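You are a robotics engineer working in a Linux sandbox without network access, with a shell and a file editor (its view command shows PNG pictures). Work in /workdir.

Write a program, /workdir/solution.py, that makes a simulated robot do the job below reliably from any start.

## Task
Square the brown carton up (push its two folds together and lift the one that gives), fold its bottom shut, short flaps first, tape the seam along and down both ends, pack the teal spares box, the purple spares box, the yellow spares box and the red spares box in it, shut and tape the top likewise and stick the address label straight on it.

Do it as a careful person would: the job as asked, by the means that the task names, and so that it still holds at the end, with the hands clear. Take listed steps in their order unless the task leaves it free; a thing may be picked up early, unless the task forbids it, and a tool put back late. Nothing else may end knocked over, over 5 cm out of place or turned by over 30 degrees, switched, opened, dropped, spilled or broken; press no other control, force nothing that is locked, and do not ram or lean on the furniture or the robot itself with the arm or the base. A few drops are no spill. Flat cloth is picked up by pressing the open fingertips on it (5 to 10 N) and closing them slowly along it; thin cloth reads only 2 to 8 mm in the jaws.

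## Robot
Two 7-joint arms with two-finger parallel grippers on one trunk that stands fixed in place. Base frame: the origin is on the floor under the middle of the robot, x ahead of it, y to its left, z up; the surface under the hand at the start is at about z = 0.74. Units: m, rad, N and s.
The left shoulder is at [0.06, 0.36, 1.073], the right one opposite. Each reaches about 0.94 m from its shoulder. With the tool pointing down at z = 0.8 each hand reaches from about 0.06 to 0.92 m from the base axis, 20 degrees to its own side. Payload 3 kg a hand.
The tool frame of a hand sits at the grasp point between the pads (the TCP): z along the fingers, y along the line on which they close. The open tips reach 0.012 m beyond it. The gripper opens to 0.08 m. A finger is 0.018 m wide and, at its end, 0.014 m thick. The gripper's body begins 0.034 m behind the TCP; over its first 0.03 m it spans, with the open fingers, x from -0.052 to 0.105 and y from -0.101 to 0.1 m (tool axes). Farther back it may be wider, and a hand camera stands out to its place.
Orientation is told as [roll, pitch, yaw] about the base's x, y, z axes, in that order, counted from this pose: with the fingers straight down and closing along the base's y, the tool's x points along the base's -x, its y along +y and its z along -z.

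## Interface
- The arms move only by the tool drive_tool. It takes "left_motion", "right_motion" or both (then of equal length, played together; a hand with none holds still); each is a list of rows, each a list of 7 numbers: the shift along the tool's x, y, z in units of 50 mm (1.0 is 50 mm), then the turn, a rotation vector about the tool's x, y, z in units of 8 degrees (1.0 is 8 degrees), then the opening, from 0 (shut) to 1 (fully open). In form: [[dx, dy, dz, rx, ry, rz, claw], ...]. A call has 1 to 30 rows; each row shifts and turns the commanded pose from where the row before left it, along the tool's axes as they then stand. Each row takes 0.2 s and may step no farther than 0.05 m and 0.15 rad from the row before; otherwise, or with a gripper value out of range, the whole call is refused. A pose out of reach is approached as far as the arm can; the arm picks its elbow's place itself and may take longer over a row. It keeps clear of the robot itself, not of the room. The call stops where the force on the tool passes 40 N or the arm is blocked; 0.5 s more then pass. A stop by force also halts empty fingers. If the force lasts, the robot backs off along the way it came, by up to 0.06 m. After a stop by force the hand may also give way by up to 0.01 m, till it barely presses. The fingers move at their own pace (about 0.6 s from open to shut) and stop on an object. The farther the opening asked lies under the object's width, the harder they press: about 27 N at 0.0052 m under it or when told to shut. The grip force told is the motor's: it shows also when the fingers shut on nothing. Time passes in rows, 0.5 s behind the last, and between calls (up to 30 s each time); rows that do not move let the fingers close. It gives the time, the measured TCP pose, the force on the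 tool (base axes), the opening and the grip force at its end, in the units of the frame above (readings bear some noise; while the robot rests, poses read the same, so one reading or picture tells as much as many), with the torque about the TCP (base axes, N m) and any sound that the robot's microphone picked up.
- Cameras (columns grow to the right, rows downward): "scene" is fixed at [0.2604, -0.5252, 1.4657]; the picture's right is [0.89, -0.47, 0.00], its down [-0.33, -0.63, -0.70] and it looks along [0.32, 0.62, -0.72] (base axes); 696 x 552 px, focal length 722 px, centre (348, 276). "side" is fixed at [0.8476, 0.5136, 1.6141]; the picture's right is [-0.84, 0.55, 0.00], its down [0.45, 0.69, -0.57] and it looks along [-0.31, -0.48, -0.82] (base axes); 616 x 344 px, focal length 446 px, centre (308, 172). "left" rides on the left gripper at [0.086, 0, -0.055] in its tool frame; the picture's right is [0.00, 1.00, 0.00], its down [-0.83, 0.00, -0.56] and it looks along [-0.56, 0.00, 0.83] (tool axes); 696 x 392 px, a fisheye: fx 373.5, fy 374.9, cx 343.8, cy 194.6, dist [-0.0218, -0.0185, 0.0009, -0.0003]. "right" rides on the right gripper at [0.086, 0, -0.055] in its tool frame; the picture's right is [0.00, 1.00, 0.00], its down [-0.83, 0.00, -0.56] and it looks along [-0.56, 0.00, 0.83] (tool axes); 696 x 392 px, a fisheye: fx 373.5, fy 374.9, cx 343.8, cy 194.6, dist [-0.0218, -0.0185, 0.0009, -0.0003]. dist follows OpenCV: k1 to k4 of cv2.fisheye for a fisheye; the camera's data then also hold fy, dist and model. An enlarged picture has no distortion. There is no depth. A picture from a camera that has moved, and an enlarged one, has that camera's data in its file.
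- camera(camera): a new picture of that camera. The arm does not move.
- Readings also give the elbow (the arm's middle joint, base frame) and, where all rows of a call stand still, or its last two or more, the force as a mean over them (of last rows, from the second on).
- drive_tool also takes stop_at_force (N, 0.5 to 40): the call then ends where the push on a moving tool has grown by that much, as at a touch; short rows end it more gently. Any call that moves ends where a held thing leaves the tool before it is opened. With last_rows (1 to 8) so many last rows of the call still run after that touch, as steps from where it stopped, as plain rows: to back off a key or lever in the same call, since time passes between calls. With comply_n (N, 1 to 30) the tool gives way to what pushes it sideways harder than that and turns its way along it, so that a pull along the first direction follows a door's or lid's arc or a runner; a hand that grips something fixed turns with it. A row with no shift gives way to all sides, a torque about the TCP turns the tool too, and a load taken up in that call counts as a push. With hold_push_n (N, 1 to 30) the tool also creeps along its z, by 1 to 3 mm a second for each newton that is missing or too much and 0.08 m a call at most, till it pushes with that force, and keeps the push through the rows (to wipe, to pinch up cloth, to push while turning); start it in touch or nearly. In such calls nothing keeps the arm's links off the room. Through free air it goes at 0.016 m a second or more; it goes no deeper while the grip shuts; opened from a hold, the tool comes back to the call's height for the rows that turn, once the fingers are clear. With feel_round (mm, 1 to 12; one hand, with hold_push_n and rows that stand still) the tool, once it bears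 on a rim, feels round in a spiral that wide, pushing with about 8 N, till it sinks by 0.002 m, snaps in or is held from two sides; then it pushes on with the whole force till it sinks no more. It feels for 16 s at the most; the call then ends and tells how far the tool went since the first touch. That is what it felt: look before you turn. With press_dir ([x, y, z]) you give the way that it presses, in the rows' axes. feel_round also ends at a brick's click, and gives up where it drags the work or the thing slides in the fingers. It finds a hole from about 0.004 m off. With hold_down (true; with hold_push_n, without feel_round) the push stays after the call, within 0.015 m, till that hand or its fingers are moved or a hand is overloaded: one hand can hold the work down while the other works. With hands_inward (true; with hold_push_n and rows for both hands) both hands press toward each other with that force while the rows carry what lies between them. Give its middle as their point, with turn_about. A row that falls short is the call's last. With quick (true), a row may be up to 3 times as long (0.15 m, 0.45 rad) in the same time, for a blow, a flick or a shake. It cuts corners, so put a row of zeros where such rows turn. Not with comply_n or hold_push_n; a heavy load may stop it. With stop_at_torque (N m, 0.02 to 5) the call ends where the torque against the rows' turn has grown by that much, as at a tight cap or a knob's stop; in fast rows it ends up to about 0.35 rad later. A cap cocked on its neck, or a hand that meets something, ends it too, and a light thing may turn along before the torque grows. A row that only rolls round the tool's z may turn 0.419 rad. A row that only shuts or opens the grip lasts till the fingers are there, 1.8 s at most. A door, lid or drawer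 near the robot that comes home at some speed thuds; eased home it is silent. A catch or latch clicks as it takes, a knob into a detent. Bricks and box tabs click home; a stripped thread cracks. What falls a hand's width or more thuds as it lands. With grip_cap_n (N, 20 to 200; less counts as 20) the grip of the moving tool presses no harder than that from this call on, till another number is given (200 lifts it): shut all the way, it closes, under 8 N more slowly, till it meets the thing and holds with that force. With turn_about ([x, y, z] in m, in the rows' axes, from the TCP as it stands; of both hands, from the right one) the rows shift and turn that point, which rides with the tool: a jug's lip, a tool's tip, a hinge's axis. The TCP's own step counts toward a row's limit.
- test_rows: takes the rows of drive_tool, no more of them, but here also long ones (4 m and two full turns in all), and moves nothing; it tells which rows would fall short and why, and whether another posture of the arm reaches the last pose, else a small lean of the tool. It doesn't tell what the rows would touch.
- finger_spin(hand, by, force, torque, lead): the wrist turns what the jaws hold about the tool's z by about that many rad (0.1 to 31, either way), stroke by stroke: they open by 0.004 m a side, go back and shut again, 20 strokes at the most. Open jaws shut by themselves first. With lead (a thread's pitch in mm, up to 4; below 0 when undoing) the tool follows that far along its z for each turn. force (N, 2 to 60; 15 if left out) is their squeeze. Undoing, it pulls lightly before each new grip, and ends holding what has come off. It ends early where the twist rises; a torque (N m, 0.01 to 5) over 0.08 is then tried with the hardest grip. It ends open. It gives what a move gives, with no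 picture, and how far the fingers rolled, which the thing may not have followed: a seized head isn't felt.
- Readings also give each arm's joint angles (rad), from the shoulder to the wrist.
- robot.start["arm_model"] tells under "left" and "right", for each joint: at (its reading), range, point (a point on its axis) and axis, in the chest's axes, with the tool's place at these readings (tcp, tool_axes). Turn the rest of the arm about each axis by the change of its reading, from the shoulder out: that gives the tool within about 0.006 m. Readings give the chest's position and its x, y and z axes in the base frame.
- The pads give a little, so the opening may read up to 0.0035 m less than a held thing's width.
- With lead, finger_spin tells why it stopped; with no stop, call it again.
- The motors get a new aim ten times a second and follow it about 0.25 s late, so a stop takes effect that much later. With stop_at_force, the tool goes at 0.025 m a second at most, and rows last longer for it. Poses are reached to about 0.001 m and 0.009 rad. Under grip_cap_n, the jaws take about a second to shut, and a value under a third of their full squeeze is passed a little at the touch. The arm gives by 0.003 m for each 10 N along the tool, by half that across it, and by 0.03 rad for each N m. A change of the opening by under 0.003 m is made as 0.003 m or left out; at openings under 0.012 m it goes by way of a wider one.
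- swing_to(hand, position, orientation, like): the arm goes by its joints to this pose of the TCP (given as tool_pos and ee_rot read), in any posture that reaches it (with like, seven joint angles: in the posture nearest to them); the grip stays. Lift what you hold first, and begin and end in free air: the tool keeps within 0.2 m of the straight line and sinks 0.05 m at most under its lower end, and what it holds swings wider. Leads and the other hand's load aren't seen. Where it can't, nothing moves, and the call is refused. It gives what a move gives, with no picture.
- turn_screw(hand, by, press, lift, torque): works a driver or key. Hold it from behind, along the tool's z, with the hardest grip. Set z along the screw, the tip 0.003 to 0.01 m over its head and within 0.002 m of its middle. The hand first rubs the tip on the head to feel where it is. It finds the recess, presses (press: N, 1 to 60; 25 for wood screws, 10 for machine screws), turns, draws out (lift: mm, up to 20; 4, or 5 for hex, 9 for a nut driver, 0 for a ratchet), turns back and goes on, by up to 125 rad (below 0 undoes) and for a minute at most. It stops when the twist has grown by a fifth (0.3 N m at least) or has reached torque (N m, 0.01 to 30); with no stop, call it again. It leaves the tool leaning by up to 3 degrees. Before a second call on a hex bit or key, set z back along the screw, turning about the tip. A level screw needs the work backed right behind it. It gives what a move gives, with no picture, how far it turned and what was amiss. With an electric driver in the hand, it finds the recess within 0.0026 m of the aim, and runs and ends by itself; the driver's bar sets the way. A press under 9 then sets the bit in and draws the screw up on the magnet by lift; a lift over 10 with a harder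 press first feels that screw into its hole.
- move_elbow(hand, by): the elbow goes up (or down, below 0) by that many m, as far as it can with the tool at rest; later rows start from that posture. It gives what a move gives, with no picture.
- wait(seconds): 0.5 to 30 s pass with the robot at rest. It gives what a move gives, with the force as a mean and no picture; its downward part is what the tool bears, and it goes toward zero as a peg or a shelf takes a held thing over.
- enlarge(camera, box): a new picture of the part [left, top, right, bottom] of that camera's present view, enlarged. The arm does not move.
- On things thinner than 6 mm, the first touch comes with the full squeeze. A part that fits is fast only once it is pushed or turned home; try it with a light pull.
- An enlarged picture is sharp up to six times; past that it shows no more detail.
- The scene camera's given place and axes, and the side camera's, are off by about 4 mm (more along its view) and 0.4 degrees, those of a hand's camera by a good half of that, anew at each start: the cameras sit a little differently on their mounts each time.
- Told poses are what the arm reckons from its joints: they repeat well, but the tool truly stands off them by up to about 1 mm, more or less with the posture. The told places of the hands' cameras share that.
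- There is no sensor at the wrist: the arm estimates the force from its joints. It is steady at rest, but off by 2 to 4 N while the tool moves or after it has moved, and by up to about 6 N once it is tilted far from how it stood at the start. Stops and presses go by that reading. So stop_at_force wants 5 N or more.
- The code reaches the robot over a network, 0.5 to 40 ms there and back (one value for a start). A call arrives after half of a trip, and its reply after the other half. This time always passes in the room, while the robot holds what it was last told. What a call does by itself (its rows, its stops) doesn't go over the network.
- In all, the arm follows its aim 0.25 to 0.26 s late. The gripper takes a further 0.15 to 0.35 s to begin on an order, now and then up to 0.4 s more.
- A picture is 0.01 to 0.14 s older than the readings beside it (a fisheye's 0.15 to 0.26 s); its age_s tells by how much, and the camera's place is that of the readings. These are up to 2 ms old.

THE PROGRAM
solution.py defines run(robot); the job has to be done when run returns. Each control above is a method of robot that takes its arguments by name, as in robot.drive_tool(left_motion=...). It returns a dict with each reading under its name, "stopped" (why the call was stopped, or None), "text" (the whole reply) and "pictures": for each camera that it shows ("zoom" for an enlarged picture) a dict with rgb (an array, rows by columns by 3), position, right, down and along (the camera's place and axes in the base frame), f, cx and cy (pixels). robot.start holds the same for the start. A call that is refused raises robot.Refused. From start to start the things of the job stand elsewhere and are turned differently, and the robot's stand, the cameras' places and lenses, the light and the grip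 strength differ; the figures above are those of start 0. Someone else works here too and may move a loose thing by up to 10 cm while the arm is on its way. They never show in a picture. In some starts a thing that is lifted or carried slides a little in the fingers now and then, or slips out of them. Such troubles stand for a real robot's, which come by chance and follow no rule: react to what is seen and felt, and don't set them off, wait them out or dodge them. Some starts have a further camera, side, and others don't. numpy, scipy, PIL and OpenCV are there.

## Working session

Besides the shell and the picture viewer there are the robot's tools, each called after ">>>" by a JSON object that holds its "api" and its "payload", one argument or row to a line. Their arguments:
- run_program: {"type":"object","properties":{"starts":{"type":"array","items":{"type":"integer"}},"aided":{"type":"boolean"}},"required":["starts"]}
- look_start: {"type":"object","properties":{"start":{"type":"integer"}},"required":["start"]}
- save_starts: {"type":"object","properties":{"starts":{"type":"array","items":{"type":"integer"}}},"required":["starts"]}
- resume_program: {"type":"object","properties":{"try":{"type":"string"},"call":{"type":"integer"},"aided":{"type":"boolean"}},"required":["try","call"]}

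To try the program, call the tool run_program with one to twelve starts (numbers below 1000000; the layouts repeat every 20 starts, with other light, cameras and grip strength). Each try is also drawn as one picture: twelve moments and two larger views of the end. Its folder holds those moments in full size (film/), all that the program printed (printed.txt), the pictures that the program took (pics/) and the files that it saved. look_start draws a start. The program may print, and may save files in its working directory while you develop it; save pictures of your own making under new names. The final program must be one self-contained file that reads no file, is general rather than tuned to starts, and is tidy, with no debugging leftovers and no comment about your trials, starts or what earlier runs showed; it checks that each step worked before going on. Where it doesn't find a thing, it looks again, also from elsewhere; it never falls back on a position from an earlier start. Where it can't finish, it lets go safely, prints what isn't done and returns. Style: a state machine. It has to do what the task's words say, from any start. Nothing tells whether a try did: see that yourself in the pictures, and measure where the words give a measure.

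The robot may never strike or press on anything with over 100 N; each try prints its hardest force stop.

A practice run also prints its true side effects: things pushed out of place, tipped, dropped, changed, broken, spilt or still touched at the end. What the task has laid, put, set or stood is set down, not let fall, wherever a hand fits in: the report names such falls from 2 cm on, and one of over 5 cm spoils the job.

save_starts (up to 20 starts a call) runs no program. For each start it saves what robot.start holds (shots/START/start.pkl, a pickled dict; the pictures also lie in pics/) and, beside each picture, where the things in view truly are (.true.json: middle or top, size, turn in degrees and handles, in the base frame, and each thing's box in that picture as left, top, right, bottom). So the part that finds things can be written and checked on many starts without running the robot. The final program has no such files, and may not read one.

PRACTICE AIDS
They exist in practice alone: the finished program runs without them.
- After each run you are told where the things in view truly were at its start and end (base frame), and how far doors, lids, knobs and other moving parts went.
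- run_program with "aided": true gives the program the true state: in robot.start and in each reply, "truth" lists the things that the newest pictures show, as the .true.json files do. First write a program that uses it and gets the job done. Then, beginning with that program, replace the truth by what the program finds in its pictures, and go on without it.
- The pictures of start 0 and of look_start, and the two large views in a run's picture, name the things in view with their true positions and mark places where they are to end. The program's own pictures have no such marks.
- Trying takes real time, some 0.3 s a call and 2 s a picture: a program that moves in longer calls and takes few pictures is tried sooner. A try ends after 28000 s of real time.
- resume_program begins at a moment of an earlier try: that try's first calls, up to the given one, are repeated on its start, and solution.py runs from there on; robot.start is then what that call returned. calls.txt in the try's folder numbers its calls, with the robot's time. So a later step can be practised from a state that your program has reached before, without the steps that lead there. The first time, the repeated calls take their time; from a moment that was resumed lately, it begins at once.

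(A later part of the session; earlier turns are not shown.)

```bash
cd /workdir && sed -n 1,60p solution.py; echo ...; grep -n "#" solution.py | cut -c1-140; echo; grep -n -i "trial\|start [0-9]\|debug\|todo\|earlier\|practice" solution.py; echo; tail -70 solution.py
```

```text
"""Square up, tape, pack and label a folding carton with two arms.

The job is a state machine (class Job). Things are found with the hand cameras,
by fitting the outlines of simple solids to the pictures, and each state checks
its result by sight, force or sound before it names the next one.
"""
import copy
from collections import Counter, namedtuple
from itertools import islice, product

import cv2
import numpy as np
from scipy.spatial.transform import Rotation

# ------------------------------------------------------------------ geometry

HANDS = ('left', 'right')
SIDE = {'left': 1, 'right': -1}
TABLE = 0.74
UP = np.array([0.0, 0.0, 1.0])
DOWN = np.diag([-1.0, 1.0, -1.0])       # tool axes with the fingers straight down
TIP = 0.012                             # from the TCP to the fingertips
OPENING = 0.08
TRAVEL_HEIGHT = 1.07                    # of the TCP: above all that stands on the table

Goal = namedtuple('Goal', 'p R grip', defaults=(None, None, None))


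def vec(*values):
    return np.array(values, float)


def sin(degrees):
    return np.sin(np.radians(degrees))


def cos(degrees):
    return np.cos(np.radians(degrees))


def rx(a):
    return np.array([[1, 0, 0], [0, cos(a), -sin(a)], [0, sin(a), cos(a)]])


def ry(a):
    return np.array([[cos(a), 0, sin(a)], [0, 1, 0], [-sin(a), 0, cos(a)]])


def rz(a):
    return np.array([[cos(a), -sin(a), 0], [sin(a), cos(a), 0], [0, 0, 1]])


def wrap(angle, period=360):
    return (angle + period / 2) % period - period / 2


def easy_yaw(hand, p):
    """The tool's yaw at p that has the wrist in the middle of its range."""
    s = SIDE[hand]
    return 1.2 * np.degrees(np.arctan2(p[1] - s * 0.36, p[0] - 0.06)) - s * 45
...
15:# ------------------------------------------------------------------ geometry
21:DOWN = np.diag([-1.0, 1.0, -1.0])       # tool axes with the fingers straight down
22:TIP = 0.012                             # from the TCP to the fingertips
24:TRAVEL_HEIGHT = 1.07                    # of the TCP: above all that stands on the table
150:# ---------------------------------------------------------------------- arms
164:        self.way_back = {}              # after a stop: goals a little way back on the path
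273:# -------------------------------------------------------------------- vision
275:CAMERA = vec(0.086, 0.0, -0.055)        # a hand's camera in its tool frame
278:COLOURS = {                             # hue, its tolerance, least and most saturation
287:FOUND = 0.55                            # the share of an outline that has to be seen
288:SURE = 0.75                             # the share that spares a search
290:CELL = 0.004                            # the grid on which things are searched
293:BORDER = 56                             # cells round the grid that hold no thing's middle
427:    shape = ()                          # (usual value, spread) of the further values
433:        self.support = 0.0              # the share of its outline that was found
434:        self.base = TABLE               # the height of what it stands on
574:# -------------------------------------------------------------------- things
576:HALF_LENGTH, HALF_WIDTH = 0.112, 0.082  # to the middle of the carton's boards
577:HALF_HEIGHT = 0.051                     # to the hinges of the long flaps
578:SHORT_DROP = 0.004                      # the short flaps are hinged this much lower
580:SKIN = 0.00175                          # half the thickness of the board
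585:HANDLE = vec(-0.028, -0.017, 0.029)     # these five in the frame of the lying gun
879:        self.pose, self.opening = grasp[:2], 0.0        # the hand's, at the last look
898:        long_handle = isinstance(self.thing, Gun)       # one view shows no short slide along it
915:# ------------------------------------------------------------ room for a hand
917:ROOM = 0.006                            # the least gap between a hand and a thing
964:# --------------------------------------------------------- poses of the hands
966:FINGER_EDGE = vec(0.009, 0.0, TIP)      # the fingertips' edge on the camera's side
968:OVERBEND = 135                          # the creases give only when bent well past square
969:LYING_CORNER = 0.09                     # where the squared carton's left wall comes to stand
1048:        self.grip = grip                # the fingertips' x and z from the walls' middle
1050:        self.late = late                # the share of the turn that keeps the first yaw
1211:Move = namedtuple('Move', 'box moved drag')     # drag: the fingertips' way, or None to lift it
1233:        twists = (-90,) if hold.R[2, 0] < -0.1 else (0, -90)    # the wrist cannot lean back at 0
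1280:GUN_HEIGHT = 1.15                       # of the TCP: the hanging gun clears the carton
1281:GUN_STATION = Frame(0.62, -0.39, -63)   # where it hangs between table and carton, far from any edge
1282:FREE_SPOT = GUN_STATION(0.08)           # where a hand has room round a fallen gun
1399:# ------------------------------------------------------------------- the job
1401:# The angles at which each flap is looked for, by its index among the carton's values.
1403:USUAL_PLACE = Frame(0.535, -0.09, 27)   # where both arms reach all round the carton
1404:TAPE_LEG = 0.042                        # how far the tape goes down each end
1405:PILE_LIMIT = 0.096                      # higher boxes would keep the flaps from shutting
1406:LABEL_OFFSET = 0.039                    # the label's middle lies this far beside the seam
1409:MOST_VISITS = {'clear': 18, 'pack': 7, 'tape': 8, 'right_gun': 12}      # 5 for the other states
1423:        self.gun_place = None           # where the gun is put down
1424:        self.parked = 0.0               # how far that is to the right of where it belongs
1425:        self.piles = {-1: 0.0, 1: 0.0}  # the heights of the boxes in each half of the carton
1427:        self.taped = False              # tape has been laid, but not yet looked at
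1428:        self.done = 0                   # how many of the STEPS
1485:    # ---- looking
1567:        seen.flaps[seen.flaps > 75] = 90        # nearly level flaps count as shut
1578:    # ---- picking and placing
1626:        held.values[4] = 0.0            # what has sprung in the jaws springs back on the table
1679:    # ---- making room
1745:    # ---- states
1993:        if abs(self.arms.width('right') - self.held.opening) > 0.001:   # the gun has sagged
2009:        # Weak jaws give way, and keep the roller pressed on only while the hand moves in.


        self.lay_label(spot)
        self.press_label(spot)
        return self.finish

    def peel_label(self):
        """Pinch the label's free end with the left hand, and draw it up over the feeder."""
        arms, label = self.arms, self.label
        view = viewpoint(label.frame(z=FEEDER_HEIGHT), 0.24, label.frame.yaw, 15)
        if not self.find(label, self.look(left=view)):
            self.locate(label)
            raise Trouble('the label has moved')
        first, before, under, pinch = label_pinch(label)
        upright = pinching(label.frame.yaw, 90)
        arms.travel(left=Goal(first.p + 0.08 * UP, upright, first.grip))
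        arms.go('left', first, hold=1)
        arms.settle('left')
        arms.go('left', [before, under], step=0.01, hold=2)
        arms.go('left', pinch, step=0.004, hold=2)
        arms.go('left', Goal(grip=0.0), hold=4)
        way = (0.005, 0, 0.02), (0.022, 0, 0.05), (0.04, 0, 0.08), (0.04, 0, 0.13)
        arms.go('left', [Goal(pinch.p + label.frame.R @ shift) for shift in way],
                step=0.008, hold=2)
        face = lattice((-0.01, 0.02, 0.05), (-0.033, 0, 0.033), [FEEDER_HEIGHT])
        if np.nanmean(share(self.shoot('left'), 'white', label.frame.to_base(face))) > 0.4:
            raise Trouble('the label is still on its feeder')

    def lay_label(self, spot):
        """Set the label's far end down, hold it with the right hand, and draw the left one out."""
        arms = self.arms
        arms.go('left', [Goal(arms.aim['left'][0] + vec(-0.03, 0, 0.06),
                              pinching(self.label.frame.yaw, 90)),
                         Goal(spot(-0.01, 0, 0.16), pinching(spot.yaw, 90)),
                         Goal(spot(-0.005, 0, 0.12), pinching(spot.yaw, 45))], hold=2)
        arms.go('left', [Goal(spot(x, 0, z), pinching(spot.yaw, steep)) for x, z, steep in
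                         ((-0.005, 0.085, 45), (-0.015, 0.07, 45), (-0.026, 0.052, 46),
                          (-0.034, 0.038, 48))], step=0.005, hold=2)
        R = spot.R @ rx(10) @ ry(22) @ rz(170) @ DOWN
        touching = spot(0.046, 0, 0.009 * sin(22) + 0.014 * sin(10)) - TIP * R[:, 2]
        away = Goal(spot(0.13, -0.12, 0.13), rz(160) @ DOWN, 0.0)
        arms.travel(right=away)
        arms.go('right', [Goal(spot(0.1, 0, 0.06), R), Goal(touching + 0.02 * UP)], hold=1)
        arms.go('right', Goal(touching - 0.004 * UP), step=0.004, hold=2)
        arms.go('left', Goal(spot(-0.03, 0, 0.04), grip=0.15), hold=3)
        arms.go('left', Goal(spot(-0.065, 0, 0.045)), step=0.003, hold=2)
        arms.go('left', Goal(spot(-0.104, 0.02, 0.1)))
        arms.go('right', [Goal(spot(0.06, 0, 0.05)), away])
        arms.rest('right')

    def press_label(self, spot):
        """Press the label on in three places with the left hand's fingertips."""
        arms = self.arms
        arms.travel(left=Goal(spot(0.04, 0, 0.04), spot.R @ DOWN, 0.0))
        for x in (0.04, 0.0, -0.04):
            arms.go('left', [Goal(spot(x, 0, 0.03)), Goal(spot(x, 0, TIP - 0.004))],
                    step=0.006, hold=2)
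            arms.go('left', Goal(spot(x, 0, 0.04)), step=0.01)

    def finish(self):
        """See that the label sticks straight."""
        top = self.carton.top
        stuck = Label(*top(y=LABEL_OFFSET)[:2], top.yaw)
        stuck.base = top.origin[2] + SKIN - FEEDER_HEIGHT
        fit([stuck], self.look(left=viewpoint(top(), 0.3, top.yaw, 10)), reaches=(24, 12, 6, 3))
        if stuck.support > SURE and abs(stuck.frame.yaw - top.yaw) < 5:
            self.done = 7
        return None


def run(robot):
    Job(robot).run()
```

View /workdir/v/m.png

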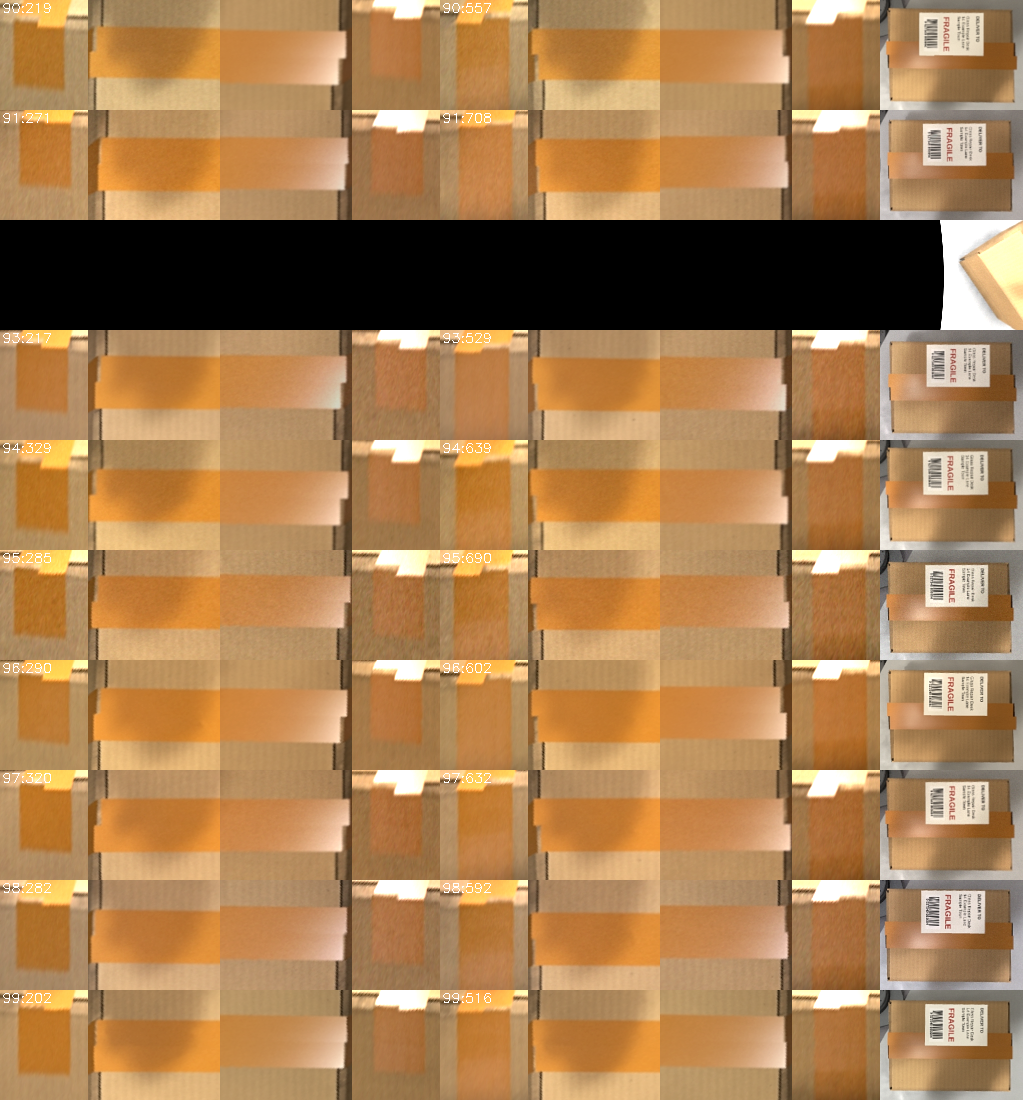

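```bash
cd /workdir && for s in 86 75 90 91 92 93 94 95 96 97 98 99; do cmp runs/124_start$s/solution.py solution.py && echo "same $s"; done
```

```text
same 86
same 75
same 90
same 91
same 92
same 93
same 94
same 95
same 96
same 97
same 98
same 99
```

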